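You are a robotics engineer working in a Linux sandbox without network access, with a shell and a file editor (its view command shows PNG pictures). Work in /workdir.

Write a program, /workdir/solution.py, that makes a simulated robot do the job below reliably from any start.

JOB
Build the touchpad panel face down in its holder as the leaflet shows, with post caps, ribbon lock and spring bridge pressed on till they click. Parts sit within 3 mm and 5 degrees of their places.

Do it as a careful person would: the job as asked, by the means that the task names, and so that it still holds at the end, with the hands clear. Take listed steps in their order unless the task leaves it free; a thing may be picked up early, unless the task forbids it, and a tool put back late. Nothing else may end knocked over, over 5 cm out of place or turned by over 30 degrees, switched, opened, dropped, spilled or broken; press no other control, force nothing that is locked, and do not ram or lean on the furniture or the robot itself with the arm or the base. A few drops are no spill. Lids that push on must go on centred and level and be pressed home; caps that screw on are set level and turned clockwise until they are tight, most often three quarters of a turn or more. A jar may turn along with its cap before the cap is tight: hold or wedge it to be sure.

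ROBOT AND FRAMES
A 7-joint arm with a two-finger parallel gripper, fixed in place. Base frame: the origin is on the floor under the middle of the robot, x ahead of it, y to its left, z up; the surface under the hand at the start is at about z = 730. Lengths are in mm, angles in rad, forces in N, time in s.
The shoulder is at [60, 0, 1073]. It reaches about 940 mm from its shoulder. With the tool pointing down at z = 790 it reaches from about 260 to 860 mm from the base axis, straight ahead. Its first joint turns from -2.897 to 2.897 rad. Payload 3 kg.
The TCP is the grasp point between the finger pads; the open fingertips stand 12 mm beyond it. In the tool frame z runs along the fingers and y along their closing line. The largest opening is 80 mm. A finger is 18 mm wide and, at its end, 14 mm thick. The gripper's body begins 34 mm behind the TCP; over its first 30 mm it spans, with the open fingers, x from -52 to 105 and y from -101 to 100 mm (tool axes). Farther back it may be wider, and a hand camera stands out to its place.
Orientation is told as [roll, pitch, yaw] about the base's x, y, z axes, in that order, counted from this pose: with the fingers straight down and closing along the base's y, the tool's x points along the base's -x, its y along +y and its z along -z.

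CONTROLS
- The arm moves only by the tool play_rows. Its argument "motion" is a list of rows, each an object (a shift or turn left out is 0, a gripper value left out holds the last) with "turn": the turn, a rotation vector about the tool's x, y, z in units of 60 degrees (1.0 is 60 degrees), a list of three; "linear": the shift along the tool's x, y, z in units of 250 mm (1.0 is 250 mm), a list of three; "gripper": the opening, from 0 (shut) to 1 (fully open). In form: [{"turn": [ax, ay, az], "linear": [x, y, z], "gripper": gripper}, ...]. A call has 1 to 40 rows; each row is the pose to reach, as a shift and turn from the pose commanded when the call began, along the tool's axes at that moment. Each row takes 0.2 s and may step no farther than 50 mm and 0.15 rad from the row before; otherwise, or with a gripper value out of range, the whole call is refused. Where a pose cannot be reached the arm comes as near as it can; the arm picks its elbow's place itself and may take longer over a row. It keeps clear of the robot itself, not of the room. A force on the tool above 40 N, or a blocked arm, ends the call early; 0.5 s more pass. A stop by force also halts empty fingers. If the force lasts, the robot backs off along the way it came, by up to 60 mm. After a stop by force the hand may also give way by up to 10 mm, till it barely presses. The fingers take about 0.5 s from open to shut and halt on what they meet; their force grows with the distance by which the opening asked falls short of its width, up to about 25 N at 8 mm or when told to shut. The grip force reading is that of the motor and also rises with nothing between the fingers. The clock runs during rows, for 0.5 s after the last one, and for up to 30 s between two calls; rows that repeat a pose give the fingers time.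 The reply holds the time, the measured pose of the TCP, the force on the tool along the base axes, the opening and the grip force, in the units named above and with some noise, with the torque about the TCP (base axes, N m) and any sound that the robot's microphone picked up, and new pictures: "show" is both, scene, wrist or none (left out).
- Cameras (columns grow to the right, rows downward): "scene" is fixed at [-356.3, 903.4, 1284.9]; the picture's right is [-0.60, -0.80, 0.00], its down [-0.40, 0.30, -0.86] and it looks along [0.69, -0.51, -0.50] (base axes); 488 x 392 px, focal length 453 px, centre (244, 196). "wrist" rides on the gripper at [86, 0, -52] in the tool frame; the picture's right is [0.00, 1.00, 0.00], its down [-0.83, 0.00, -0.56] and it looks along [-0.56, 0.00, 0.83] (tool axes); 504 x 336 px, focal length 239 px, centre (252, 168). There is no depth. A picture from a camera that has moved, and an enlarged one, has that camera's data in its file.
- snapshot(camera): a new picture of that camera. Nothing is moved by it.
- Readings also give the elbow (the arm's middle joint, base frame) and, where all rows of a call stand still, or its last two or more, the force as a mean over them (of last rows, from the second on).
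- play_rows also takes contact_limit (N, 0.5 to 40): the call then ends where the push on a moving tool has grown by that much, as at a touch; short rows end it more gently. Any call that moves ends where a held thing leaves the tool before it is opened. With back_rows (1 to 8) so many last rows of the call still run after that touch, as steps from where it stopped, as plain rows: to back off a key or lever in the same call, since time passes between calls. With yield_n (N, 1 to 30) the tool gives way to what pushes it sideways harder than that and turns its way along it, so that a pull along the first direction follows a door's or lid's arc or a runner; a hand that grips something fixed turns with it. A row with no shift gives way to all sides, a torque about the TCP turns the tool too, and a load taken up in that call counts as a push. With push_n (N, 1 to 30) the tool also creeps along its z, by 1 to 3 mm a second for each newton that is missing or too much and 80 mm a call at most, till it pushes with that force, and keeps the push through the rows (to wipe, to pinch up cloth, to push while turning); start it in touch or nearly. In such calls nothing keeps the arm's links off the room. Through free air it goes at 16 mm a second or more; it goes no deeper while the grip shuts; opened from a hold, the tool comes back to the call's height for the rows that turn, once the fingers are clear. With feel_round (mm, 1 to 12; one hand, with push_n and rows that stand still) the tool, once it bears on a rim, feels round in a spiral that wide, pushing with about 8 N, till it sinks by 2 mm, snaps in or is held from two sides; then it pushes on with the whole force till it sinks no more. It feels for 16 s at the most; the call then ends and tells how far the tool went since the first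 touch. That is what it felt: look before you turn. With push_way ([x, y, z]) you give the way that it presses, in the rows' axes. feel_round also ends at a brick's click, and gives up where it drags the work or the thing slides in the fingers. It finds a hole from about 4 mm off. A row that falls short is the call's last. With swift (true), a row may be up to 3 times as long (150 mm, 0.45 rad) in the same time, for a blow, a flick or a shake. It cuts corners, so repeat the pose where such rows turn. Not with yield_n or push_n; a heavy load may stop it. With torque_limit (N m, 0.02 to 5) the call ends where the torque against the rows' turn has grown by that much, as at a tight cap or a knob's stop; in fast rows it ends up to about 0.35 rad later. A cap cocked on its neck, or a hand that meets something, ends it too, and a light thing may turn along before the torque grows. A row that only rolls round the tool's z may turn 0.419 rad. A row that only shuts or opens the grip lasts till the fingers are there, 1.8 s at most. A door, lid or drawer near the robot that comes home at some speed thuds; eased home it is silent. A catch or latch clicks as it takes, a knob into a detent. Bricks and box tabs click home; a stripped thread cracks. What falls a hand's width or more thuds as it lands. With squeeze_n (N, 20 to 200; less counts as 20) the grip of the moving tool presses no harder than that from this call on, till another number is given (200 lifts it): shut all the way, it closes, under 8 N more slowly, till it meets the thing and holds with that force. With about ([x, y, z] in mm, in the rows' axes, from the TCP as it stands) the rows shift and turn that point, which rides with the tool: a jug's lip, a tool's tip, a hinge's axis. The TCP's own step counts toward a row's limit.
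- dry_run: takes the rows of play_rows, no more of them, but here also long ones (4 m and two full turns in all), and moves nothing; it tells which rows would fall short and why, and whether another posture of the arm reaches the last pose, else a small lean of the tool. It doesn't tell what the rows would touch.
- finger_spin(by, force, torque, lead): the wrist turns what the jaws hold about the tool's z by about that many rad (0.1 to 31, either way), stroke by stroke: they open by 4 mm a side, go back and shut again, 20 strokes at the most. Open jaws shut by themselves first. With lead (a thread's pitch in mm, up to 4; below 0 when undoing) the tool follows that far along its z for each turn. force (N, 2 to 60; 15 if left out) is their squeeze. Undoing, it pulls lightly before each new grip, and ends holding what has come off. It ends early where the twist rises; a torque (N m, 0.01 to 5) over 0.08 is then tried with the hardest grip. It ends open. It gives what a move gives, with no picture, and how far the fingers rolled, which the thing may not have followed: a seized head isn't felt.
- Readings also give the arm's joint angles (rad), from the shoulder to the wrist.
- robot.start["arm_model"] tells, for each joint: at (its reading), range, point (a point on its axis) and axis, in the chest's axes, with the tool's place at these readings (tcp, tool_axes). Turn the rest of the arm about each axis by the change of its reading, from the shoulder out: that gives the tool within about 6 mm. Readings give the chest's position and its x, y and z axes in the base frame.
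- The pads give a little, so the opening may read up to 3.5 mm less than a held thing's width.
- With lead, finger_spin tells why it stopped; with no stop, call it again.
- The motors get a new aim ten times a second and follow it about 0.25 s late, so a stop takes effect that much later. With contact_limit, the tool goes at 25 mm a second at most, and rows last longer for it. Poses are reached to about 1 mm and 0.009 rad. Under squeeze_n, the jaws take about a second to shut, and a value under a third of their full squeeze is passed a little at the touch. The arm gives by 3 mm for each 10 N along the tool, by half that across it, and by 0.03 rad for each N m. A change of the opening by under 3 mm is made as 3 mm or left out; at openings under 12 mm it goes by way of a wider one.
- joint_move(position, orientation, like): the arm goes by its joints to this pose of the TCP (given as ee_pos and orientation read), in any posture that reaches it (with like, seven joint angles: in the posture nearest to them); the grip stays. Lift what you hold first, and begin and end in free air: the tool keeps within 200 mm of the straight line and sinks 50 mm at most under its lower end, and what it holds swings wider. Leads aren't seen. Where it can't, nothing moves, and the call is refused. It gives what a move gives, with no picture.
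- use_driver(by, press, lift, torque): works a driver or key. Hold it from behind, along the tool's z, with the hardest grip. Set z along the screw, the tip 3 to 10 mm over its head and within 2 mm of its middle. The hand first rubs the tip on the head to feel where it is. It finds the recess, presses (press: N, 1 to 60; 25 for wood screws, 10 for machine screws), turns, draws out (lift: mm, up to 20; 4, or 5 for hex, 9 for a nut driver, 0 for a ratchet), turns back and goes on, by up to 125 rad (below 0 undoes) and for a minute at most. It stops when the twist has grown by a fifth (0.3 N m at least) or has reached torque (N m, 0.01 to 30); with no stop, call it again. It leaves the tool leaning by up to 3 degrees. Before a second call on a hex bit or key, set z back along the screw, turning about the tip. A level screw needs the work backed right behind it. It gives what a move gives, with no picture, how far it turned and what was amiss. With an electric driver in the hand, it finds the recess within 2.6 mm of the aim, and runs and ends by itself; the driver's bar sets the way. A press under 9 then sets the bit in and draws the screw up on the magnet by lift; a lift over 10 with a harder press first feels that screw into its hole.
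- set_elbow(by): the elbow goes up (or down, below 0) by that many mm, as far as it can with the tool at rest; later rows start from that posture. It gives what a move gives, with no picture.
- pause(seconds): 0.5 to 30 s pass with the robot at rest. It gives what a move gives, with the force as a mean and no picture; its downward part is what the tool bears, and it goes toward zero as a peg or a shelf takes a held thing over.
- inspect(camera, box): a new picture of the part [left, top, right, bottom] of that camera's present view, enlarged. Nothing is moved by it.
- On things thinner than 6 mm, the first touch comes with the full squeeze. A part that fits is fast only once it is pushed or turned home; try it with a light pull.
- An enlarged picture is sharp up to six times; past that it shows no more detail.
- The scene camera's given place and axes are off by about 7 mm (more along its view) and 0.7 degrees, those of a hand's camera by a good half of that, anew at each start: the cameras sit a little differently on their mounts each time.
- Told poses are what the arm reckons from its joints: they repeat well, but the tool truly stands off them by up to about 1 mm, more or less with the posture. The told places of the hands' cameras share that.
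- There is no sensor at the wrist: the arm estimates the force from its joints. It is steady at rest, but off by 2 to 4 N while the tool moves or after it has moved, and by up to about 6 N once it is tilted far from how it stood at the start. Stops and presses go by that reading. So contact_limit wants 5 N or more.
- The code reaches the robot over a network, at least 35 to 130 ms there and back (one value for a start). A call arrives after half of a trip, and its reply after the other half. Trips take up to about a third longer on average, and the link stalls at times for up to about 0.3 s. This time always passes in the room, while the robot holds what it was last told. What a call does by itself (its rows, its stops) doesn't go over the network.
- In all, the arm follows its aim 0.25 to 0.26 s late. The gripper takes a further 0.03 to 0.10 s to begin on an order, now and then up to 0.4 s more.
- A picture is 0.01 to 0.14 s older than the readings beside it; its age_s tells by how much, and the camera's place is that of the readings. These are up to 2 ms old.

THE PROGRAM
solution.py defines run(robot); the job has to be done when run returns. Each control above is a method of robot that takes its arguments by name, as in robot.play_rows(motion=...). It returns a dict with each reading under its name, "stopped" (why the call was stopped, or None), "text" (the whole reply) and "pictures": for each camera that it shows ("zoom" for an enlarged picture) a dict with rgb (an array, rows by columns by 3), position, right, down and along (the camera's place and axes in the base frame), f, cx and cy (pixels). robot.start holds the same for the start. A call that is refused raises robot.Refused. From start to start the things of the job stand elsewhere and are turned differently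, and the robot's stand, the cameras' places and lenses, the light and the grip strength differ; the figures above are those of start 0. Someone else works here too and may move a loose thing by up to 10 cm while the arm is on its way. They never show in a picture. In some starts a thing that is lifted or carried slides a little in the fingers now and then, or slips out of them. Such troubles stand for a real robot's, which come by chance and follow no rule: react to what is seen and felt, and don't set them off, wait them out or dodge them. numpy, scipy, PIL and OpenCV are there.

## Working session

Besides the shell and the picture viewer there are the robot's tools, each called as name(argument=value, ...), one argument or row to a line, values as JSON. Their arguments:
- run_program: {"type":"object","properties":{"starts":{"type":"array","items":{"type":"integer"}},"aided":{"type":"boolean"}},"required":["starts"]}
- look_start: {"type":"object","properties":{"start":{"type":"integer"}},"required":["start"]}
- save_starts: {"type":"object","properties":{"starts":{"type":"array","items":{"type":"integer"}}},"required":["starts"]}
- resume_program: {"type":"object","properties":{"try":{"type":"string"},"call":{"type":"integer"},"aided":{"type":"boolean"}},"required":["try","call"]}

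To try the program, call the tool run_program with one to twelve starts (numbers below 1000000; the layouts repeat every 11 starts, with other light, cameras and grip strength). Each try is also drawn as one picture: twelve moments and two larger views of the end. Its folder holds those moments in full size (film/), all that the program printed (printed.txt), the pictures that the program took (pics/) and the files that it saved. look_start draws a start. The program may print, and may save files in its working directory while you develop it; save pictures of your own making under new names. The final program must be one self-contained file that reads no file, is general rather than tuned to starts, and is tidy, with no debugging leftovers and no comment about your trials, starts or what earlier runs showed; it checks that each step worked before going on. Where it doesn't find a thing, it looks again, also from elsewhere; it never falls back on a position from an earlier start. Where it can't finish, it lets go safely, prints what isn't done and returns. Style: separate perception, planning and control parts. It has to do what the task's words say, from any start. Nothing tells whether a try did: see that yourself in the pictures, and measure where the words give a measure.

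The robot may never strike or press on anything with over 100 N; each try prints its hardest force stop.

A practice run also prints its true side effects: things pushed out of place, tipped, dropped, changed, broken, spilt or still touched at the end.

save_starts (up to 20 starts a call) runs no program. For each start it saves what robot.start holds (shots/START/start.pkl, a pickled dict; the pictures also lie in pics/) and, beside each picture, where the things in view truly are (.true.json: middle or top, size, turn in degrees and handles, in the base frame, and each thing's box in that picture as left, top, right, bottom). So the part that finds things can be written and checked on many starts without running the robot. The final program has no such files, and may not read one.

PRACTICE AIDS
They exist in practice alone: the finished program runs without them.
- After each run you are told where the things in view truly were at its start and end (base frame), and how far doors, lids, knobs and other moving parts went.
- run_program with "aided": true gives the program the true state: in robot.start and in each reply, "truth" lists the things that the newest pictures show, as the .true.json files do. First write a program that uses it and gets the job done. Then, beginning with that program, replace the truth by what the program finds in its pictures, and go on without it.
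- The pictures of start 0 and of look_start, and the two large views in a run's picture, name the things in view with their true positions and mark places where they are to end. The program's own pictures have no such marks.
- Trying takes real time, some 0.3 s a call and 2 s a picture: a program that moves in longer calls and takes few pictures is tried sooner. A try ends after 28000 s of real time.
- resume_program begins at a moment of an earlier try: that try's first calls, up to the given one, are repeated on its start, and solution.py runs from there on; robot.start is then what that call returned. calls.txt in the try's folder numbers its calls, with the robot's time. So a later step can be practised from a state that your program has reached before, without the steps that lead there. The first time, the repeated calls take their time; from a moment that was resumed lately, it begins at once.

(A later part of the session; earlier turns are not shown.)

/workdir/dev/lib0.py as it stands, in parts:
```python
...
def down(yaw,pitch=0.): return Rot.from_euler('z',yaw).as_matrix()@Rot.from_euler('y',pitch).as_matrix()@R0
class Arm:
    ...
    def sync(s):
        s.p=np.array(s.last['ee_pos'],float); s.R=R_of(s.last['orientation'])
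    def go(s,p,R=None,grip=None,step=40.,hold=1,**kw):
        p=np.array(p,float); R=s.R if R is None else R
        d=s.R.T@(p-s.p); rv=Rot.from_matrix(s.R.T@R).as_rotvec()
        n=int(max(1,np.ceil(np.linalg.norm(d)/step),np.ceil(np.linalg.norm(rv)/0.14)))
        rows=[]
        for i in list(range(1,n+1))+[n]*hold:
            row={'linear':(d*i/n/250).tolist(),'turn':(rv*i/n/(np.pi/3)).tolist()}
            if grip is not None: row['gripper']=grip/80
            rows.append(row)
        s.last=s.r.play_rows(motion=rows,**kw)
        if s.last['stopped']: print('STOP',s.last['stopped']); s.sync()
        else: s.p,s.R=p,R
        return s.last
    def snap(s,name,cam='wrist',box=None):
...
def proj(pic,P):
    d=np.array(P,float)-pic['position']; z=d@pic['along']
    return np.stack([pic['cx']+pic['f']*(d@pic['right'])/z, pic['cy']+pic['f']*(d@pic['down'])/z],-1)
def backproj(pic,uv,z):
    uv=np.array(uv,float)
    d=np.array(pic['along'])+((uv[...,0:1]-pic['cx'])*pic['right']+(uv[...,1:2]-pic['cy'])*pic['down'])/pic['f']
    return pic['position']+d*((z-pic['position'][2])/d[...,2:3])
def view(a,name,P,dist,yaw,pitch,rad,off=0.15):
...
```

```bash
cd /workdir; python3 - <<'E'
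s=open('dev/lib0.py').read()
s=s.replace("""        if s.last['stopped']: print('STOP',s.last['stopped']); s.sync()
        else: s.p,s.R=p,R
""","""        if s.last['stopped']: print('STOP',s.last['stopped'])
        s.sync()
""")
open('dev/lib0.py','w').write(s)
E
cat dev/lib0.py > solution.py; cat >> solution.py <<'E'
def run(robot):
    a=Arm(robot)
    parts=[('lens',[462,498,737],158,40),('plate',[663,397,736],-170,105),('board',[483,345,742],-86,85),('lock',[508,152,737],172,28),('spacer',[439,113,738],0,14),('cap',[525,15,736],0,14),('button',[543,-130,742],170,45),('pad',[648,-140,745],161,60),('bridge',[638,-268,743],-71,60),('spring',[777,45,738],0,14)]
    for n,P,yaw,rad in parts:
        az=np.arctan2(P[1],P[0]); d=max(170,rad*2.2); far=np.hypot(*P[:2])>740
        view(a,n+'_top',P,d,az,0.2 if far else 0.4,rad)
        view(a,n+'_a',P,d,az+(0.9 if n!='spring' else 0.3),-0.1,rad)
        view(a,n+'_b',P,d,az-(0.7 if n!='spring' else 0.3),-0.4,rad)
        a.go(a.p+[0,0,60],down(az))
    F=[650,110,740]
    view(a,'frame_top',F,230,0,0.45,105)
    for i,y in enumerate([-100,-35,35,100]):
        view(a,f'frame_top{i}',[650,110+y,740],190,0,0.45,65)
        view(a,f'frame_a{i}',[650,110+y,740],200,0,-0.3,55)
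    view(a,f'frame_b0',[650,10,740],200,1.3,-0.3,55)
    view(a,f'frame_b1',[650,210,740],200,-1.3,-0.3,55)
E
```

```text
(no output)
```

run_program(
  starts=[8],
)

```text
start 8: the program ran to its end; ended at 121 s after 92 calls; force stops 0; side effects: none; picture: runs/006_start8/film.png
truly, at the start (base frame, mm): display lens middle [462.0, 498.0, 737.0], turned 158.0 degrees; touchpad middle [648.0, -140.0, 745.0], turned 161.0 degrees; backing plate middle [663.0, 397.0, 736.0], turned -170.0 degrees; circuit board middle [483.0, 345.0, 742.0], turned -86.0 degrees; grey spacer middle [455.0, -117.0, 738.0], turned -112.0 degrees; grey spacer middle [476.0, -177.0, 738.0], turned -133.0 degrees; grey spacer middle [439.0, 113.0, 738.0], turned 57.0 degrees; grey spacer middle [482.0, -6.0, 738.0], turned 120.0 degrees; door button middle [543.0, -130.0, 742.0], turned 170.0 degrees; button spring middle [777.0, 45.0, 738.0], turned -52.0 degrees; post cap middle [525.0, 15.0, 736.0], turned 66.0 degrees; post cap middle [483.0, -211.0, 736.0], turned 89.0 degrees; post cap middle [545.0, 101.0, 736.0], turned -120.0 degrees; post cap middle [776.0, 133.0, 736.0], turned -79.0 degrees; ribbon lock middle [508.0, 152.0, 737.0], turned 172.0 degrees; spring bridge middle [638.0, -268.0, 743.0], turned -71.0 degrees
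truly, at the end (base frame, mm): display lens middle [462.0, 498.0, 737.0], turned 158.0 degrees; touchpad middle [648.0, -140.0, 745.0], turned 161.0 degrees; backing plate middle [663.0, 397.0, 736.0], turned -170.0 degrees; circuit board middle [483.0, 345.0, 742.0], turned -86.0 degrees; grey spacer middle [455.0, -117.0, 738.0], turned -112.0 degrees; grey spacer middle [476.0, -177.0, 738.0], turned -133.0 degrees; grey spacer middle [439.0, 113.0, 738.0], turned 57.0 degrees; grey spacer middle [482.0, -6.0, 738.0], turned 120.0 degrees; door button middle [543.0, -130.0, 742.0], turned 170.0 degrees; button spring middle [777.0, 45.0, 738.0], turned -52.0 degrees; post cap middle [525.0, 15.0, 736.0], turned 66.0 degrees; post cap middle [483.0, -211.0, 736.0], turned 89.0 degrees; post cap middle [545.0, 101.0, 736.0], turned -120.0 degrees; post cap middle [776.0, 133.0, 736.0], turned -79.0 degrees; ribbon lock middle [508.0, 152.0, 737.0], turned 172.0 degrees; spring bridge middle [638.0, -268.0, 743.0], turned -71.0 degrees
858.2] [-0.005, -0.094, 1.526] [482.7 338.5 858.6]
board_b [442.8, 348.2, 851.7] [0.005, -0.401, -0.089] [442.5 348.2 851.4]
lock_top [556.7, 165.7, 825.0] [0.0, 0.401, 0.29] [556.9 166.6 825.4]
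lock_a [509.0, 154.4, 839.7] [-0.005, -0.094, 1.192] [508.9 154.2 839.1]
lock_b [482.6, 163.6, 835.2] [0.002, -0.398, -0.412] [482.4 163.1 835.2]
spacer_top [487.8, 125.8, 826.5] [0.002, 0.409, 0.248] [488.4 125.7 826.4]
spacer_a [440.0, 114.8, 840.3] [-0.003, -0.103, 1.152] [440.  115.1 840.1]
spacer_b [413.9, 125.1, 836.0] [0.0, -0.401, -0.443] [413.8 125.1 836.2]
cap_top [575.8, 15.9, 824.6] [-0.003, 0.399, 0.026] [576.   16.5 824.4]
cap_a [526.0, 16.7, 838.9] [0.0, -0.094, 0.925] [526.4  16.9 838.1]
cap_b [503.2, 32.8, 833.4] [0.002, -0.396, -0.667] [503.1  32.4 834.2]
button_top [591.9, -142.4, 829.2] [0.002, 0.401, -0.235] [ 592.6 -141.9  830.4]
button_a [544.7, -128.2, 844.5] [-0.004, -0.101, 0.662] [ 544.9 -128.5  844.1]
button_b [526.7, -107.0, 840.3] [0.002, -0.398, -0.936] [ 526.4 -107.5  840.2]
pad_top [697.4, -150.9, 832.5] [-0.003, 0.405, -0.213] [ 697.8 -150.8  833.4]
pad_a [649.5, -138.1, 847.6] [-0.002, -0.099, 0.686] [ 649.8 -138.5  847.1]
pad_b [631.8, -117.8, 843.7] [0.005, -0.4, -0.918] [ 630.9 -117.9  843.2]
bridge_top [684.5, -286.9, 832.7] [-0.002, 0.396, -0.4] [ 685.  -287.7  831.4]
bridge_a [639.2, -267.4, 844.1] [-0.002, -0.099, 0.497] [ 640.1 -266.9  845.1]
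bridge_b [625.9, -243.4, 841.9] [0.003, -0.396, -1.096] [ 625.3 -243.2  841.2]
spring_top [809.4, 47.1, 833.9] [0.0, 0.204, 0.057] [809.4  46.9 834.8]
spring_a [779.8, 45.1, 840.3] [-0.002, -0.098, 0.358] [779.2  45.8 840.1]
spring_b [748.7, 51.3, 836.7] [0.003, -0.405, -0.246] [749.9  51.7 836.2]
frame_top [705.6, 110.3, 886.2] [-0.002, 0.457, -0.001] [705.5 110.  885.8]
frame_top0 [705.6, 9.8, 844.9] [0.0, 0.445, -0.002] [705.4  10.  845.8]
frame_a0 [611.5, 10.0, 863.4] [0.0, -0.297, 0.0] [611.6  10.  862.5]
frame_top1 [705.4, 74.8, 845.9] [-0.002, 0.447, 0.0] [705.4  75.  845.8]
frame_a1 [611.6, 75.5, 862.6] [0.007, -0.298, 0.0] [611.6  75.  862.5]
frame_top2 [705.6, 144.3, 845.4] [-0.002, 0.454, -0.002] [705.4 145.  845.8]
frame_a2 [611.7, 145.0, 862.6] [0.002, -0.304, 0.0] [611.6 145.  862.5]
frame_top3 [705.9, 209.9, 844.5] [-0.004, 0.45, -0.007] [705.4 210.  845.8]
frame_a3 [612.1, 210.0, 863.4] [0.002, -0.297, 0.0] [611.6 210.  862.5]
frame_b0 [639.4, -27.2, 862.6] [-0.004, -0.3, 1.302] [639.7 -27.  862.5]
frame_b1 [638.7, 247.6, 862.3] [0.0, -0.307, -1.3] [639.7 247.  862.5]
```

```bash
cd /workdir; cat > dev/m.py <<'E'
import sys,cv2,numpy as np
# usage: m.py out ncol scale files...
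out,nc,sc=sys.argv[1],int(sys.argv[2]),float(sys.argv[3])
L=[cv2.imread(f) for f in sys.argv[4:]]
h=max(l.shape[0] for l in L); w=max(l.shape[1] for l in L)
M=np.zeros((h*((len(L)+nc-1)//nc),w*nc,3),np.uint8)
for i,l in enumerate(L):
    l=l.copy(); cv2.putText(l,sys.argv[4+i].split('/')[-1][:-4],(3,14),0,0.45,(0,255,255),1)
    M[i//nc*h:i//nc*h+l.shape[0],i%nc*w:i%nc*w+l.shape[1]]=l
if sc!=1: M=cv2.resize(M,None,fx=sc,fy=sc,interpolation=cv2.INTER_AREA if sc<1 else cv2.INTER_CUBIC)
cv2.imwrite(out,M)
E
d=runs/006_start8; python3 dev/m.py view/a.png 3 1 $(for n in lens plate board pad button; do echo $d/${n}_top.png $d/${n}_a.png $d/${n}_b.png; done); python3 dev/m.py view/b.png 3 1 $(for n in lock spacer cap bridge spring; do echo $d/${n}_top.png $d/${n}_a.png $d/${n}_b.png; done);  python3 dev/m.py view/c.png 3 1 $d/frame*.png
```

```text
(no output)
```

View /workdir/view/a.png

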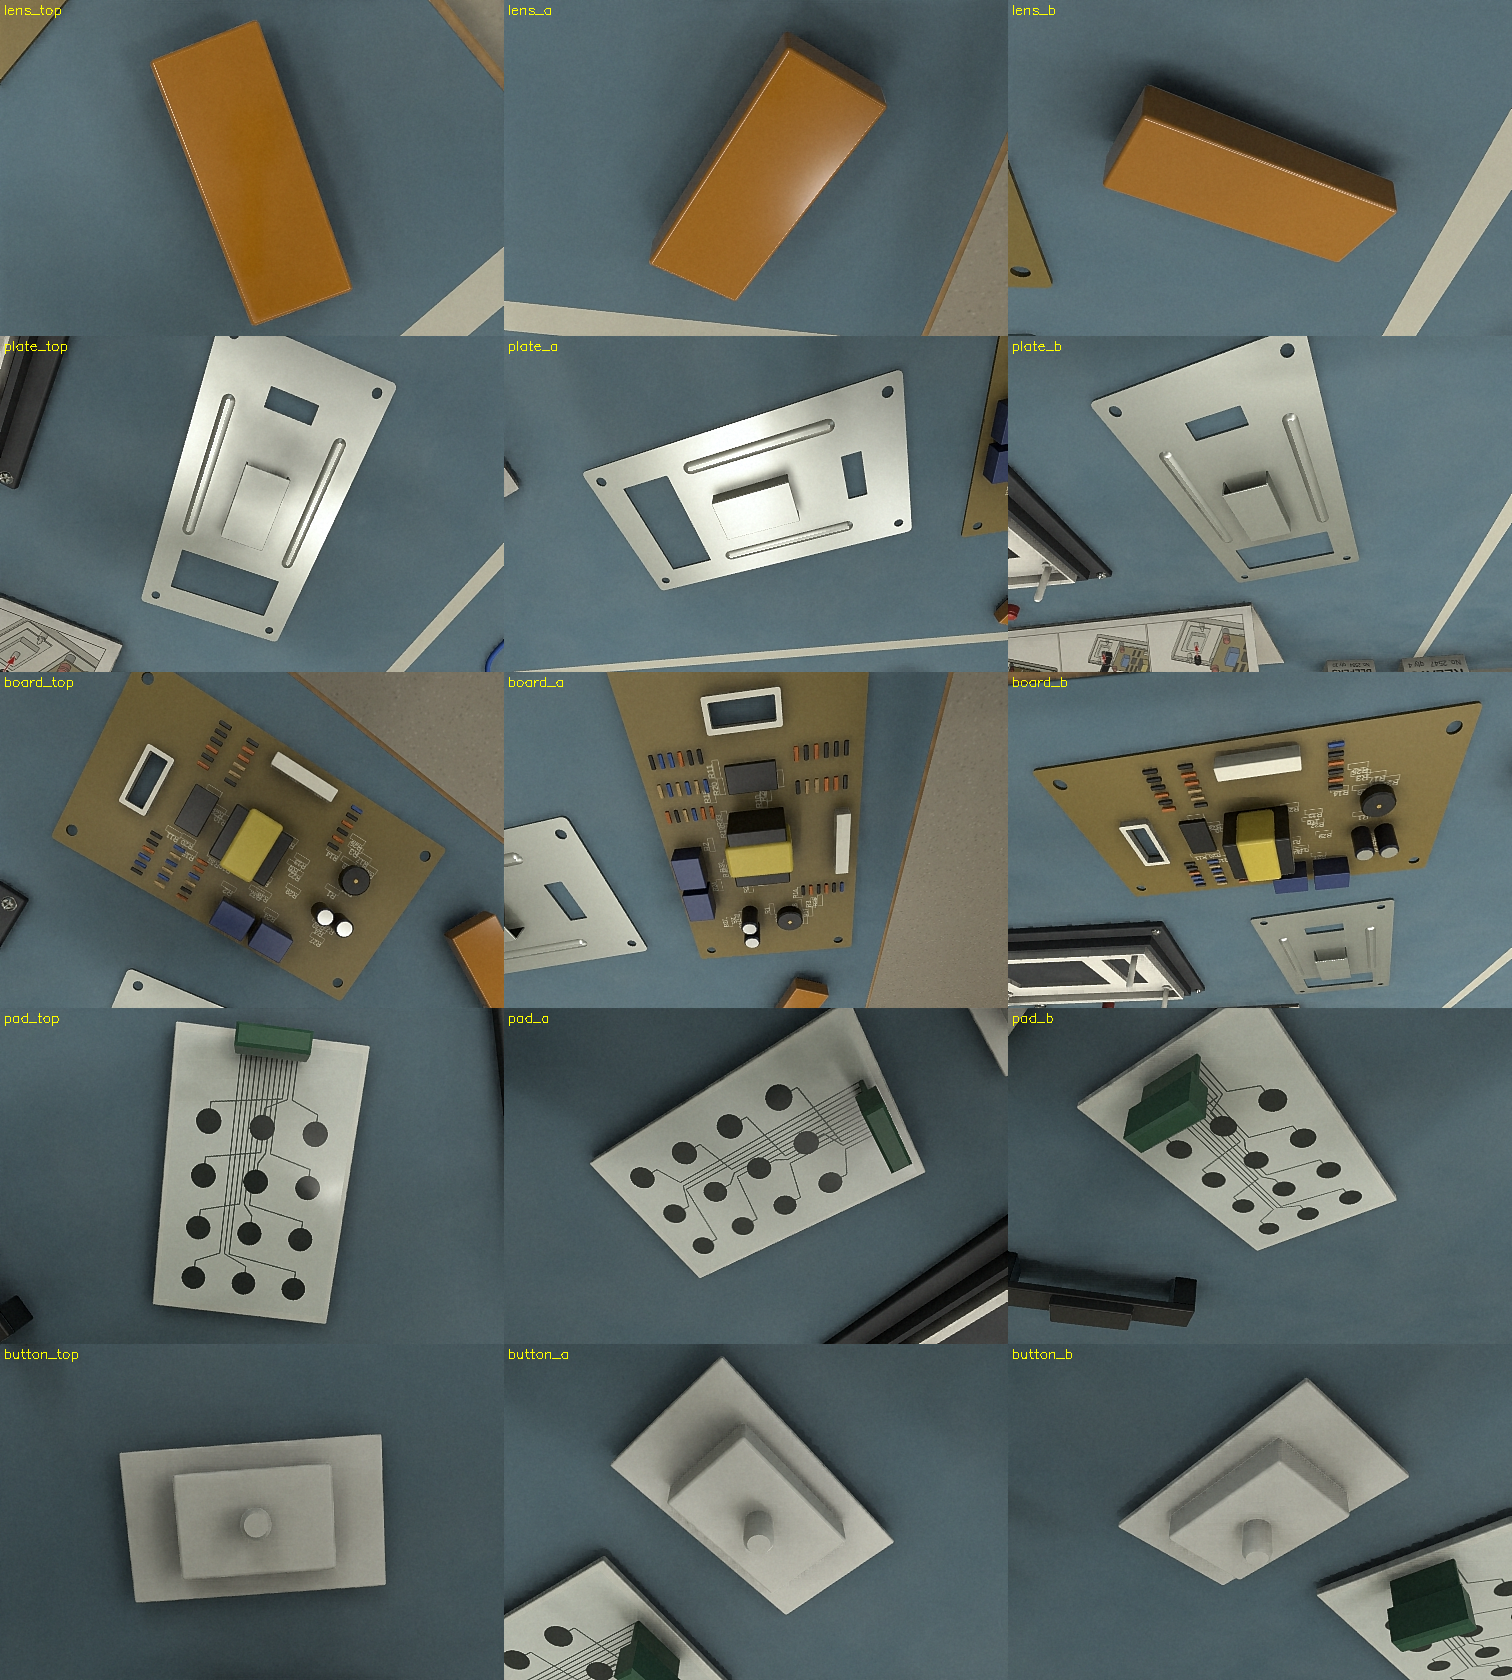

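View /workdir/view/b.png

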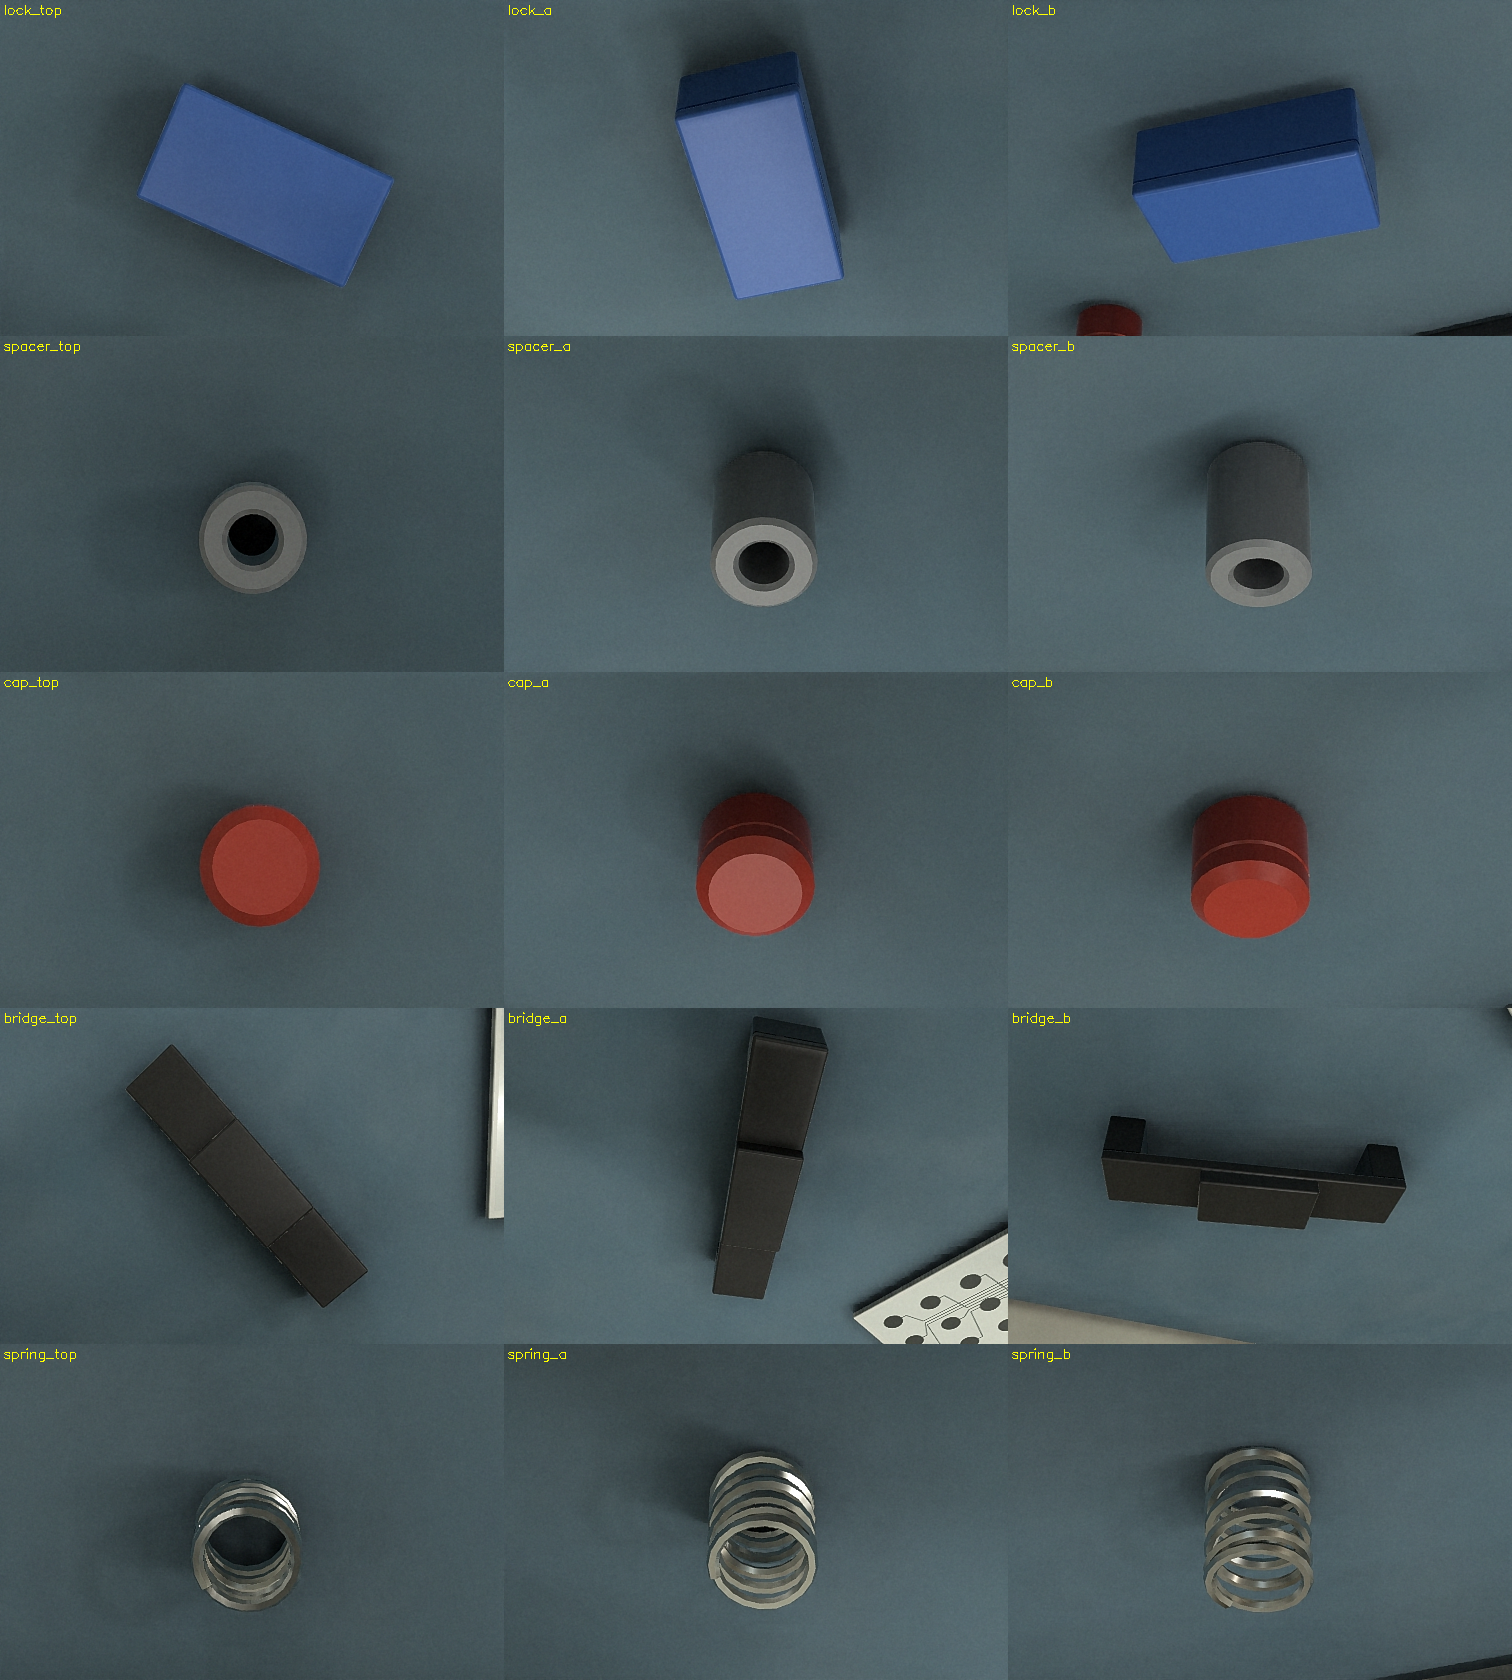

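View /workdir/view/c.png

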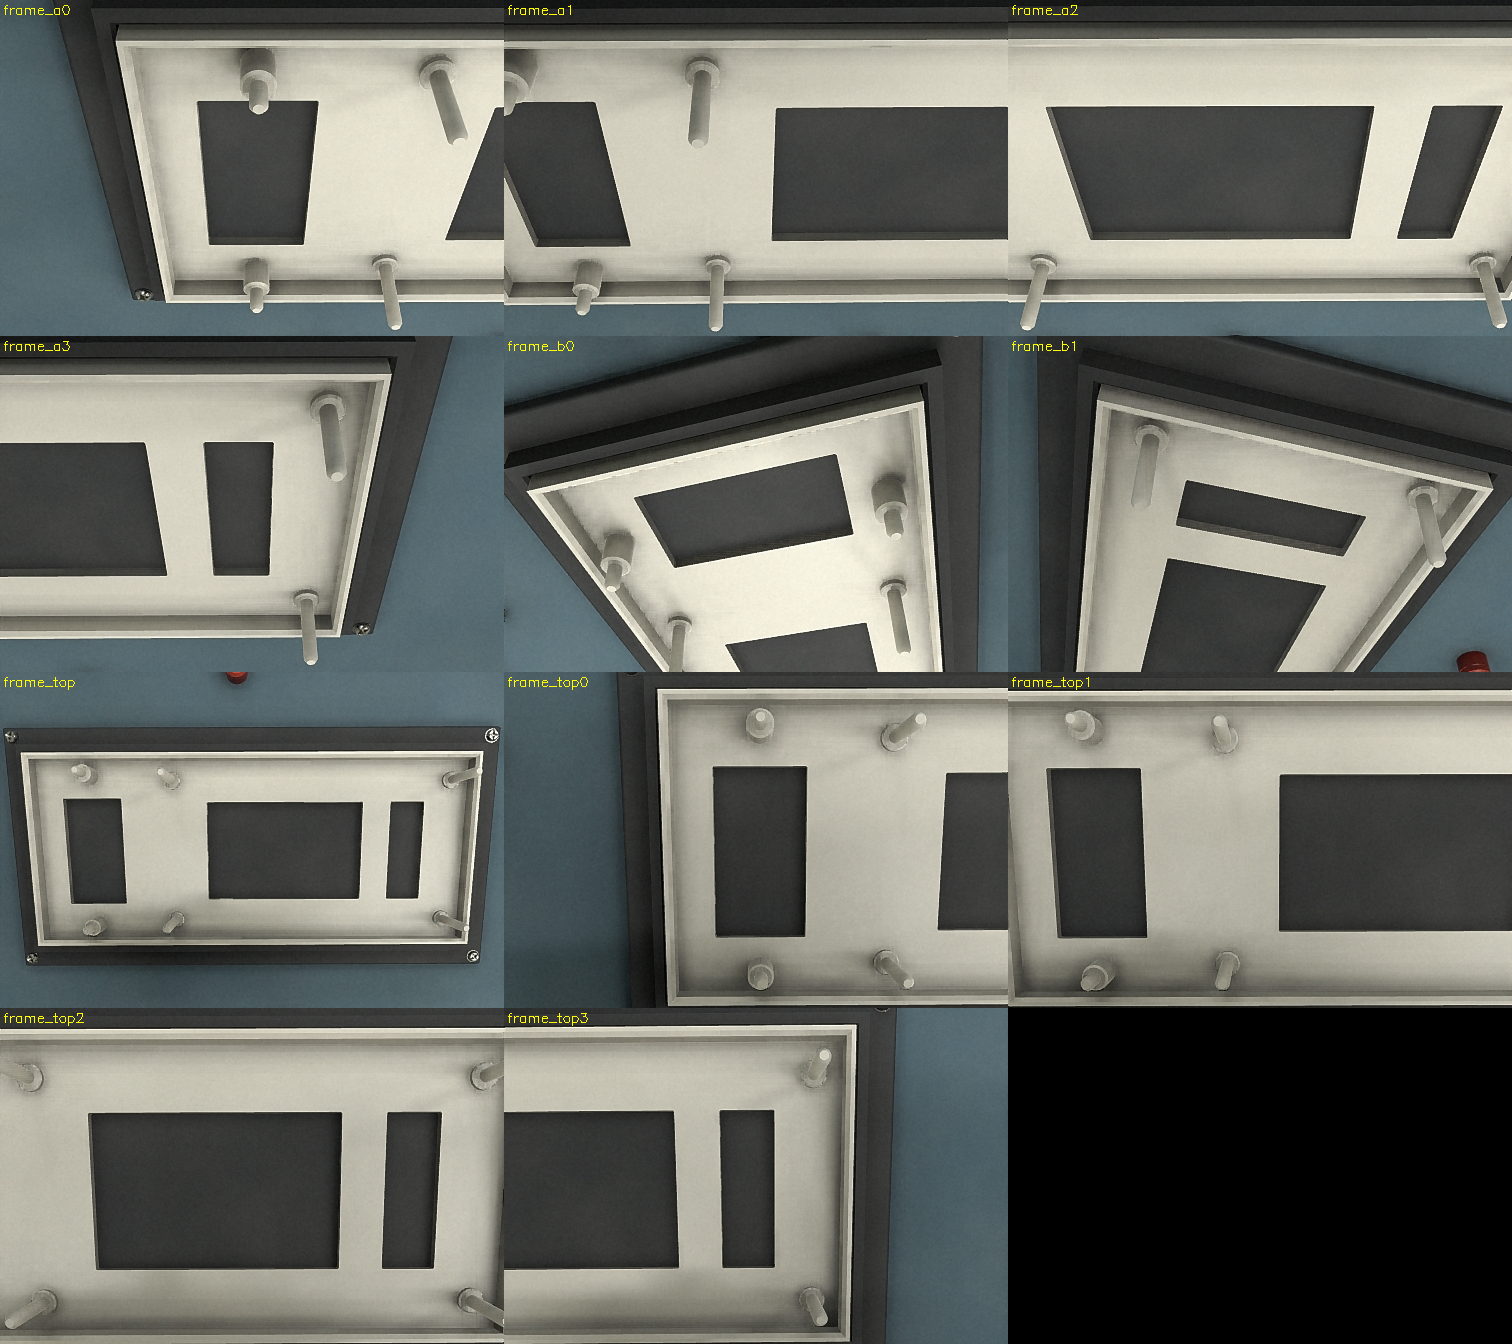

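```bash
cd /workdir; cat > dev/meas.py <<'E'
import sys; sys.path.insert(0,'/workdir/dev')
from lib0 import *
from scipy.ndimage import map_coordinates, gaussian_filter
from scipy.optimize import least_squares
def load(f):
    d=pickle.load(open(f,'rb')); p=d['pic']
    for k in ('position','right','down','along'): p[k]=np.array(p[k],float)
    p['ee']=np.array(d['ee']); p['o']=d['o']; p['name']=f.split('/')[-1][:-4]
    p['sm']=cv2.GaussianBlur(np.sqrt(p['rgb'].astype(np.float32)),(0,0),0.8)
    return p
def corr(p,h):
    "h: dx,dy,dz (camera axes), rx,ry,rz, df"
    C=np.stack([p['right'],p['down'],p['along']],1)
    q=dict(p); q['position']=p['position']+C@h[:3]
    C=C@Rot.from_rotvec(h[3:6]).as_matrix()
    q['right'],q['down'],q['along']=C.T; 
    k=1+(h[6] if len(h)>6 else 0); q['f']=p['f']*k
    return q
def seg(a,b,n=12,m=0.08):
    a,b=np.array(a,float),np.array(b,float); t=np.linspace(m,1-m,n)[:,None]
    return np.hstack([a+(b-a)*t,np.tile((b-a)/np.linalg.norm(b-a),(n,1))])
def rect(cx,cy,lx,ly,z,n=12):
    c=[(cx+sx*lx/2,cy+sy*ly/2,z) for sx,sy in((-1,-1),(1,-1),(1,1),(-1,1))]
    return np.vstack([seg(c[i],c[(i+1)%4],n) for i in range(4)])
def circ(cx,cy,d,z,n=20):
    t=np.arange(n)*2*np.pi/n
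    return np.stack([cx+d/2*np.cos(t),cy+d/2*np.sin(t),z+0*t,-np.sin(t),np.cos(t),0*t],1)
def place(E,pose):
    R=Rot.from_euler('z',pose[3]).as_matrix()
    return E[:,:3]@R.T+pose[:3], E[:,3:]@R.T
def match(p,P,T,rad):
    u=proj(p,P); t=proj(p,P+0.1*T)-u; t/=np.linalg.norm(t,axis=1)[:,None]; n=np.stack([t[:,1],-t[:,0]],1)
    s=np.arange(-rad-1,rad+1.01,0.5)
    prof=0
    for k in(-1.5,0,1.5):
        q=u[:,None]+n[:,None]*s[None,:,None]+k*t[:,None]-0.5
        prof=prof+cv2.remap(p['sm'],q[...,0].astype(np.float32),q[...,1].astype(np.float32),cv2.INTER_LINEAR)/3
    g=np.linalg.norm(prof[:,2:]-prof[:,:-2],axis=2); s=s[1:-1]
    i=np.argmax((g*np.exp(-0.5*(s/rad)**2))[:,1:-1],1)+1; r=np.arange(len(i))
    a,b,c=g[r,i-1],g[r,i],g[r,i+1]
    off=s[i]+0.25*np.clip((a-c)/np.minimum(a-2*b+c,-1e-6),-1,1)
    H,W=p['rgb'].shape[:2]
    ok=(u[:,0]>rad+2)&(u[:,0]<W-rad-2)&(u[:,1]>rad+2)&(u[:,1]<H-rad-2)&(b>0.12)&(b>=a)&(b>=c)
    return u+n*off[:,None],n,ok
def fit(pics,model,par,free,rads=(12,8,5,3,2,2),prior={},verbose=True):
    "model(par,pic)->(P,T); par dict; h0..h6 in par"
    par=dict(par)
    def cam(p,par): return corr(p,np.array([par[f'h{i}'] for i in range(7)]))
    for rad in rads:
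        M=[match(cam(p,par),*model(par,p),rad) for p in pics]
        x0=np.array([par[k] for k in free])
        def res(x):
            q=dict(par); q.update(zip(free,x)); o=[]
            for p,(m,n,ok) in zip(pics,M):
                o.append(((proj(cam(p,q),model(q,p)[0])-m)*n).sum(1)[ok])
            o.append(np.array([(q[k]-v[0])/v[1] for k,v in prior.items()]))
            return np.concatenate(o)
        r=least_squares(res,x0,loss='cauchy',f_scale=max(0.4,rad/4),x_scale='jac',max_nfev=30)
        par.update(zip(free,r.x))
    if verbose: print('med res',np.median(abs(res(r.x))).round(3),{k:round(float(par[k]),4 if k in('h3','h4','h5','h6','yaw') else 2) for k in free})
    return par
def draw(pics,model,par,out,nc=3,sc=1):
    L=[]
    for p in pics:
        im=cv2.resize(p['rgb'][:,:,::-1].copy(),None,fx=sc,fy=sc,interpolation=cv2.INTER_CUBIC)
        for u in proj(corr(p,np.array([par[f'h{i}'] for i in range(7)])),model(par,p)[0]):
            if abs(u).max()<2000: cv2.circle(im,(int((u[0]*sc-.5)*16),int((u[1]*sc-.5)*16)),12,(255,0,255),-1,cv2.LINE_AA,4)
        L.append(im)
    while len(L)%nc: L.append(L[0]*0)
    cv2.imwrite(out,np.vstack([np.hstack(L[i:i+nc]) for i in range(0,len(L),nc)]))
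def topart(p,uv,z,pose,h=np.zeros(7)):
    P=backproj(corr(p,h),uv,z); return ((P-pose[:3])@Rot.from_euler('z',pose[3]).as_matrix()).round(1)
def tri(obs,h,pose):
    A=np.zeros((3,3));b=np.zeros(3)
    for p,uv in obs:
        q=corr(p,h); d=backproj(q,uv,0)-q['position']; d/=np.linalg.norm(d); M=np.eye(3)-np.outer(d,d); A+=M; b+=M@q['position']
    P=np.linalg.solve(A,b); return ((P-pose[:3])@Rot.from_euler('z',pose[3]).as_matrix()).round(1)
E
cat > dev/f1.py <<'E'
from meas import *
import glob
D='/workdir/runs/006_start8/'
pics=[load(f) for f in sorted(glob.glob(D+'frame*.pkl'))]
top=load(D+'frame_top.pkl')
pose=np.array([650,110,736,-np.pi/2])
print(topart(top,[[64,127],[121,127],[126,231],[72,231],[207,130],[362,130],[359,226],[208,226],[391,130],[423,130],[418,226],[386,226]],739,pose))
print(topart(top,[[21,80],[483,80],[467,272],[38,272]],746,pose))
print(topart(top,[[161,100],[480,99],[466,257],[165,259]],770,pose))
E
cd dev; python3 f1.py
```

```text
[[ 113.9  -27.     3. ]
 [  79.   -27.     3. ]
 [  79.3   37.5    3. ]
 [ 113.7   37.4    3. ]
 [  26.5  -25.1    3. ]
 [ -68.5  -24.8    3. ]
 [ -68.9   34.6    3. ]
 [  27.    34.4    3. ]
 [ -86.2  -24.8    3. ]
 [-105.8  -24.8    3. ]
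 [-106.4   34.6    3. ]
 [ -86.1   34.6    3. ]]
[[ 133.5  -52.9   10. ]
 [-135.8  -52.3   10. ]
 [-135.7   62.8   10. ]
 [ 133.4   62.3   10. ]]
[[  46.5  -37.    34. ]
 [-120.7  -37.1   34. ]
 [-120.2   47.6   34. ]
 [  47.5   48.4   34. ]]
```

```bash
cd /workdir; cat > dev/f1.py <<'E'
from meas import *
import glob
D='/workdir/runs/006_start8/'
pics=[load(f) for f in sorted(glob.glob(D+'frame*.pkl'))]
par=dict(x=655,y=111,z=736,yaw=-np.pi/2,zf=3,bx=97.5,bl=35,bw=64.5,px=-20,pl=95.5,pw=59.5,lx=-95,ll=20,lw=59.5,L=270,W=116,zr=10,p1=-120,p2=48,py=43,pz=34,pd=3.5,qx=97.5,qy=46,qz=22,qd=3.5,**{f'h{i}':0 for i in range(7)})
def model(q,p,posts=False):
    E=[rect(q['bx'],0,q['bl'],q['bw'],q['zf']),rect(q['px'],0,q['pl'],q['pw'],q['zf']),rect(q['lx'],0,q['ll'],q['lw'],q['zf'])]
    return place(np.vstack(E),np.array([q['x'],q['y'],q['z'],q['yaw']]))
H=[f'h{i}' for i in range(6)]
tops=[p for p in pics if 'top' in p['name']]
par=fit(tops,model,par,['x','y','yaw','z'],rads=(20,12,8,5))
pr={'h0':(0,4),'h1':(0,4),'h2':(0,4),'h3':(0,.01),'h4':(0,.01),'h5':(0,.01)}
par=fit(pics,model,par,['x','y','yaw','z']+H,rads=(20,12,8,5),prior=pr)
par=fit(pics,model,par,['x','y','yaw','z','bx','bl','bw','pl','pw','lx','ll','lw']+H,rads=(5,3,2,2),prior=pr)
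par2=fit(pics,model,par,['x','y','yaw','z','bx','bl','bw','pl','pw','lx','ll','lw','h6']+H,rads=(3,2,2),prior=pr)
draw(pics,model,par,'/workdir/view/a.png')
pickle.dump(par,open('par8.pkl','wb'))
E
cd dev; python3 f1.py
```

```text
med res 0.422 {'x': 655.3, 'y': 111.45, 'yaw': -1.5712, 'z': 737.3}
med res 0.483 {'x': 653.79, 'y': 111.82, 'yaw': -1.5702, 'z': 736.06, 'h0': -1.32, 'h1': -2.51, 'h2': 0.97, 'h3': -0.0041, 'h4': 0.0073, 'h5': 0.0011}
med res 0.177 {'x': 653.16, 'y': 111.71, 'yaw': -1.5711, 'z': 736.01, 'bx': 98.94, 'bl': 35.71, 'bw': 65.61, 'pl': 96.79, 'pw': 60.68, 'lx': -95.94, 'll': 20.71, 'lw': 60.66, 'h0': -0.97, 'h1': -2.62, 'h2': -2.77, 'h3': -0.0037, 'h4': 0.0048, 'h5': 0.0018}
med res 0.184 {'x': 653.22, 'y': 111.73, 'yaw': -1.5709, 'z': 736.06, 'bx': 98.94, 'bl': 35.71, 'bw': 65.56, 'pl': 96.81, 'pw': 60.68, 'lx': -95.97, 'll': 20.73, 'lw': 60.65, 'h6': -0.0069, 'h0': -0.95, 'h1': -2.74, 'h2': -1.42, 'h3': -0.0047, 'h4': 0.0048, 'h5': 0.0018}
```

View /workdir/view/a.png

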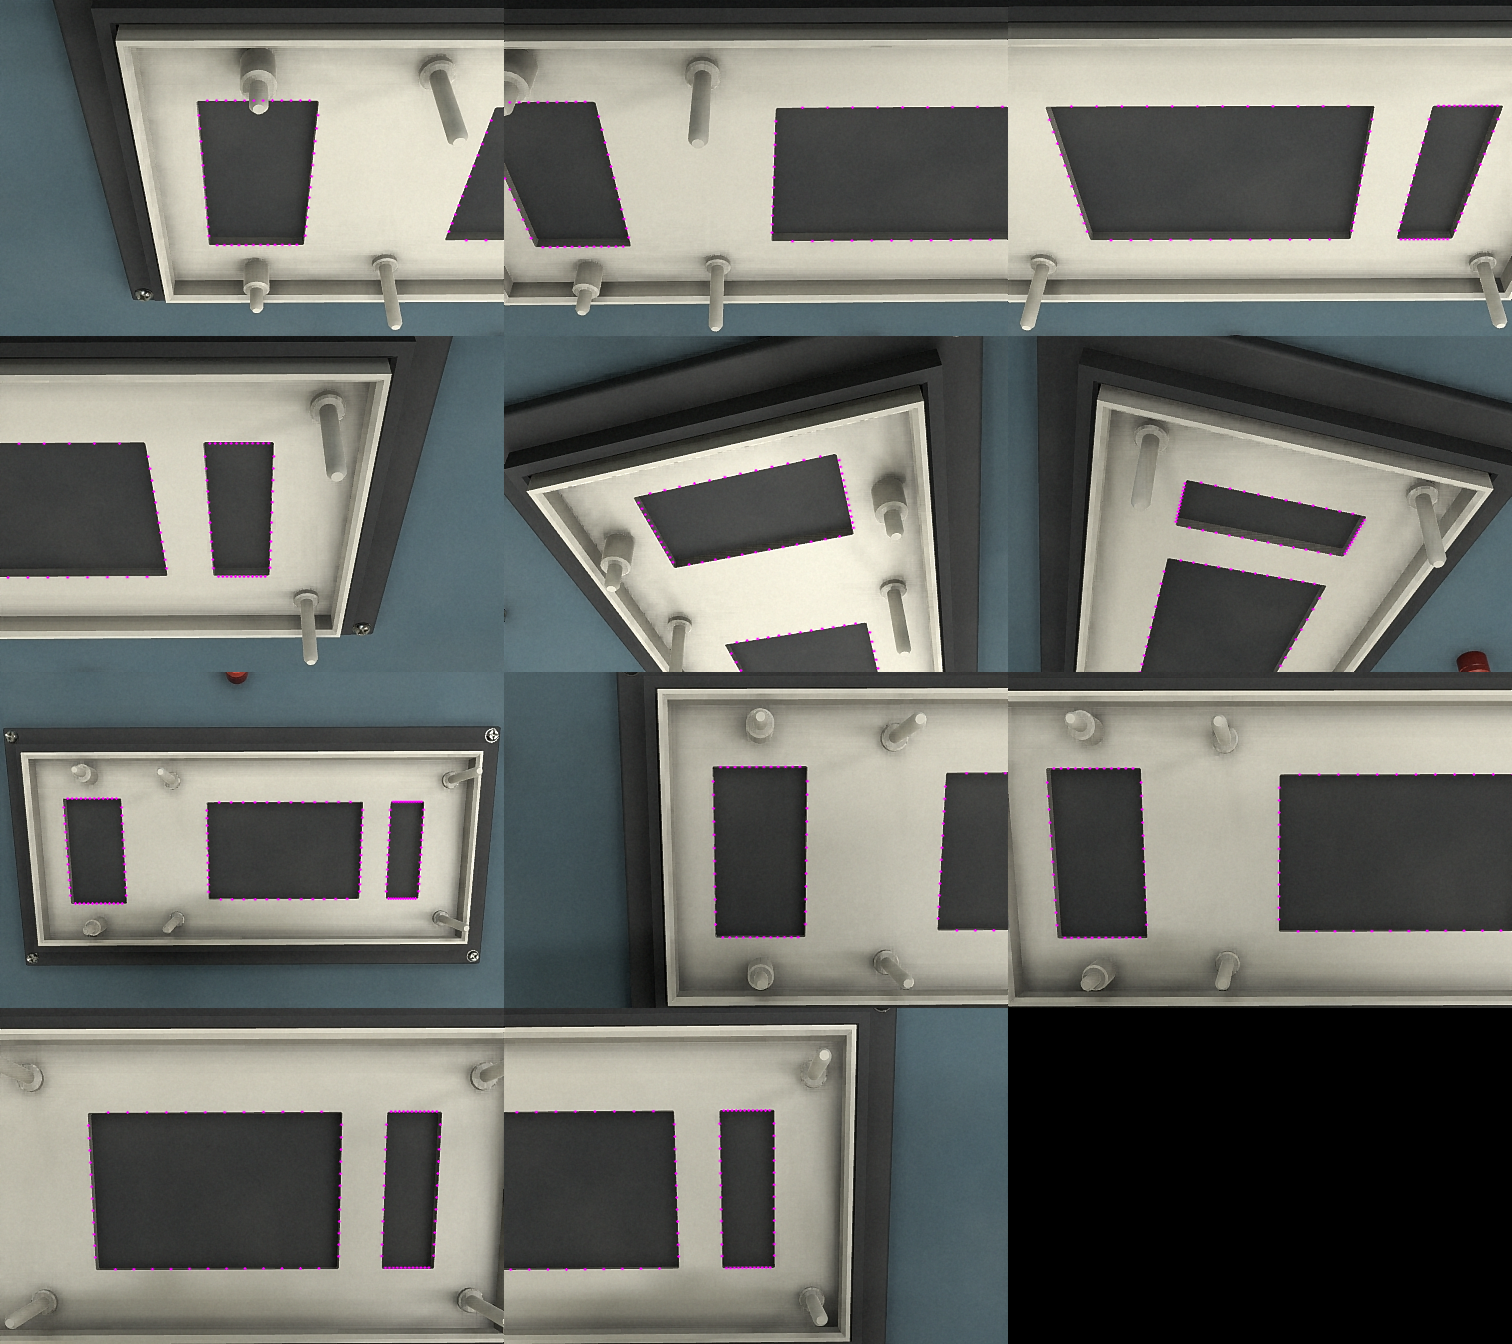

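```bash
cd /workdir; cat > dev/f2.py <<'E'
from meas import *
import glob
D='/workdir/runs/006_start8/'
par=pickle.load(open('par8.pkl','rb')); h=np.array([par[f'h{i}'] for i in range(7)])
G=lambda n: load(D+n+'.pkl')
pose=np.array([par['x'],par['y'],736,par['yaw']])
F=lambda n:G('frame_'+n)
print('post tips',tri([(F('a0'),(459,141)),(F('top0'),(416,47)),(F('a1'),(194,143))],h,pose),tri([(F('a0'),(396,326)),(F('top0'),(404,311)),(F('b0'),(401,314))][:2],h,pose),tri([(F('a3'),(337,141)),(F('top3'),(320,47)),(F('b1'),(431,228))],h,pose),tri([(F('a3'),(311,325)),(F('top3'),(318,313))],h,pose))
print('short tips',tri([(F('a0'),(259,109)),(F('top0'),(256,44)),(F('b0'),(108,251))],h,pose),tri([(F('a0'),(257,309)),(F('top0'),(257,312)),(F('b0'),(391,199))],h,pose))
print('rim',tri([(F('a0'),(116,40)),(F('top0'),(152,16)),(F('b0'),(23,155))],h,pose),tri([(F('a3'),(391,38)),(F('top3'),(353,16)),(F('b1'),(485,152))],h,pose))
print('collar',tri([(F('a0'),(437,74)),(F('top0'),(392,64)),(F('a1'),(198,74))],h,pose))
print('short shoulder',tri([(F('a0'),(258,86)),(F('top0'),(256,50)),(F('b0'),(111,227))],h,pose))
print('holder',topart(F('top'),[[4,56],[501,54],[479,292],[24,292]],736,pose,h))
pose=np.array([663,397,730,np.radians(-170)])
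print('plate',topart(G('plate_a'),[[398,34],[408,193],[158,254],[79,135],[383,55],[394,187],[161,244],[97,146],[120,153],[163,139],[206,224],[170,233],[337,120],[356,114],[363,158],[344,163]],731.2,pose,h))
print('handle',tri([(G('plate_a'),(208,168)),(G('plate_b'),(249,205))],h,pose), topart(G('plate_a'),[[208,168],[287,149],[296,183],[220,202]],743,pose,h))
print('ribs',topart(G('plate_a'),[[181,133],[330,88],[223,220],[348,189]],732,pose,h))
pose=np.array([483,345,730,np.radians(-86)])
print('board',topart(G('board_top'),[[51,162],[445,178],[342,329],[71,158],[425,184],[338,310],[147,6]],731.6,pose,h))
print('socket',tri([(G('board_top'),(152,72)),(G('board_a'),(277,15)),(G('board_b'),(111,153))],h,pose),topart(G('board_top'),[[152,72],[174,85],[141,143],[119,130]],735,pose,h))
print('trafo',topart(G('board_top'),[[240,132],[298,167],[265,214],[210,180]],752,pose,h), tri([(G('board_top'),(240,132)),(G('board_b'),(224,170))],h,pose), topart(G('board_top'),[[250,138],[284,159],[252,210],[218,188]],754,pose,h))
pose=np.array([648,-140,730,np.radians(161)])
print('pad',tri([(G('pad_top'),(153,296)),(G('pad_a'),(86,155)),(G('pad_b'),(249,242))],h,pose),tri([(G('pad_top'),(326,316)),(G('pad_a'),(196,269)),(G('pad_b'),(388,190))],h,pose))
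print(topart(G('pad_top'),[[176,14],[369,38],[326,316],[153,296],[208,112],[262,120],[315,126],[203,167],[198,219],[193,269],[293,281]],735,pose,h))
print('tab',tri([(G('pad_top'),(236,14)),(G('pad_b'),(116,126))],h,pose),topart(G('pad_top'),[[236,14],[313,23],[311,37],[235,28]],761,pose,h))
pose=np.array([543,-130,730,np.radians(170)])
print('button',tri([(G('button_top'),(120,109)),(G('button_a'),(107,121)),(G('button_b'),(111,182))][:1]+[(G('button_a'),(218,13))],h,pose),tri([(G('button_top'),(257,179)),(G('button_a'),(255,197)),(G('button_b'),(249,215))],h,pose),tri([(G('button_top'),(174,132)),(G('button_a'),(239,95))],h,pose))
print(topart(G('button_top'),[[120,109],[381,91],[385,240],[136,258]],736,pose,h),topart(G('button_top'),[[174,132],[331,121],[335,222],[182,235]],746,pose,h))
E
cd dev; python3 f2.py
```

```text
post tips [ 49.1 -43.1  33.2] [49.  42.9 32.8] [-128.9  -17.6   44.3] [-121.2   43.7   31.8]
short tips [108.5 -18.5  37. ] [106.4  -5.6  56. ]
rim [144.4 -29.   40.4] [-144.   -29.4   39.7]
collar [ 49.2 -43.5   5.3]
short shoulder [108.5 -19.   28.7]
holder [[ 150.9  -75.     0. ]
 [-151.8  -75.6    0. ]
 [-151.3   75.2    0. ]
 [ 152.6   73.8    0. ]]
plate [[ 92.4  50.6   1.2]
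 [ 93.5 -51.5   1.2]
 [-92.1 -53.1   1.2]
 [-91.6  50.8   1.2]
 [ 84.5  42.7   1.2]
 [ 84.8 -43.7   1.2]
 [-85.2 -44.3   1.2]
 [-85.5  41.2   1.2]
 [-74.7  32.8   1.2]
 [-45.2  33.5   1.2]
 [-45.7 -36.2   1.2]
 [-73.9 -36.3   1.2]
 [ 56.2  14.3   1.2]
 [ 67.1  14.7   1.2]
 [ 67.7 -15.5   1.2]
 [ 55.9 -15.5   1.2]]
handle [-25.   10.8  10.6] [[-23.3  13.1  13. ]
 [ 24.8  11.3  13. ]
 [ 24.4 -13.1  13. ]
 [-25.4 -12.8  13. ]]
ribs [[-33.1  34.2   2. ]
 [ 55.4  34.3   2. ]
 [-32.5 -35.7   2. ]
 [ 55.5 -35.6   2. ]]
board [[ 91.5  49.8   1.6]
 [-93.3 -52.5   1.6]
 [-95.   49.7   1.6]
 [ 83.4  42.4   1.6]
 [-85.9 -44.2   1.6]
 [-86.3  41.    1.6]
 [ 83.7 -43.3   1.6]]
socket [ 67.3 -16.9   3.7] [[ 66.2 -17.6   5. ]
 [ 53.9 -17.9   5. ]
 [ 54.7  15.9   5. ]
 [ 67.3  16.    5. ]]
trafo [[ 13.1 -15.   22. ]
 [-19.1 -15.5  22. ]
 [-17.6  12.3  22. ]
 [ 13.9  11.9  22. ]] [ 11.6 -14.7  20.9] [[  7.6 -15.   24. ]
 [-11.2 -15.1  24. ]
 [-10.9  13.6  24. ]
 [  8.6  12.9  24. ]]
pad [-51.2  33.4   4.1] [-51.4 -36.5   3.5]
[[ 54.4  32.8   5. ]
 [ 54.6 -36.6   5. ]
 [-51.2 -36.9   5. ]
 [-51.   32.8   5. ]
 [ 22.2  18.2   5. ]
 [ 21.7  -2.    5. ]
 [ 21.9 -21.8   5. ]
 [  2.   18.    5. ]
 [-18.   18.    5. ]
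 [-38.   18.1   5. ]
 [-38.3 -21.7   5. ]]
tab [51.4 10.4 27.4] [[ 50.5  10.1  31. ]
 [ 50.7 -13.6  31. ]
 [ 46.7 -13.5  31. ]
 [ 46.5   9.9  31. ]]
button [21.8 34.2  4.3] [ 1.6 -1.5 23.8] [14.6 18.9 14.2]
[[ 22.   33.7   6. ]
 [ 22.2 -37.2   6. ]
 [-18.8 -37.4   6. ]
 [-19.3  33.5   6. ]] [[ 14.8  18.5  16. ]
 [ 15.  -22.1  16. ]
 [-11.3 -22.1  16. ]
 [-12.1  18.7  16. ]]
```

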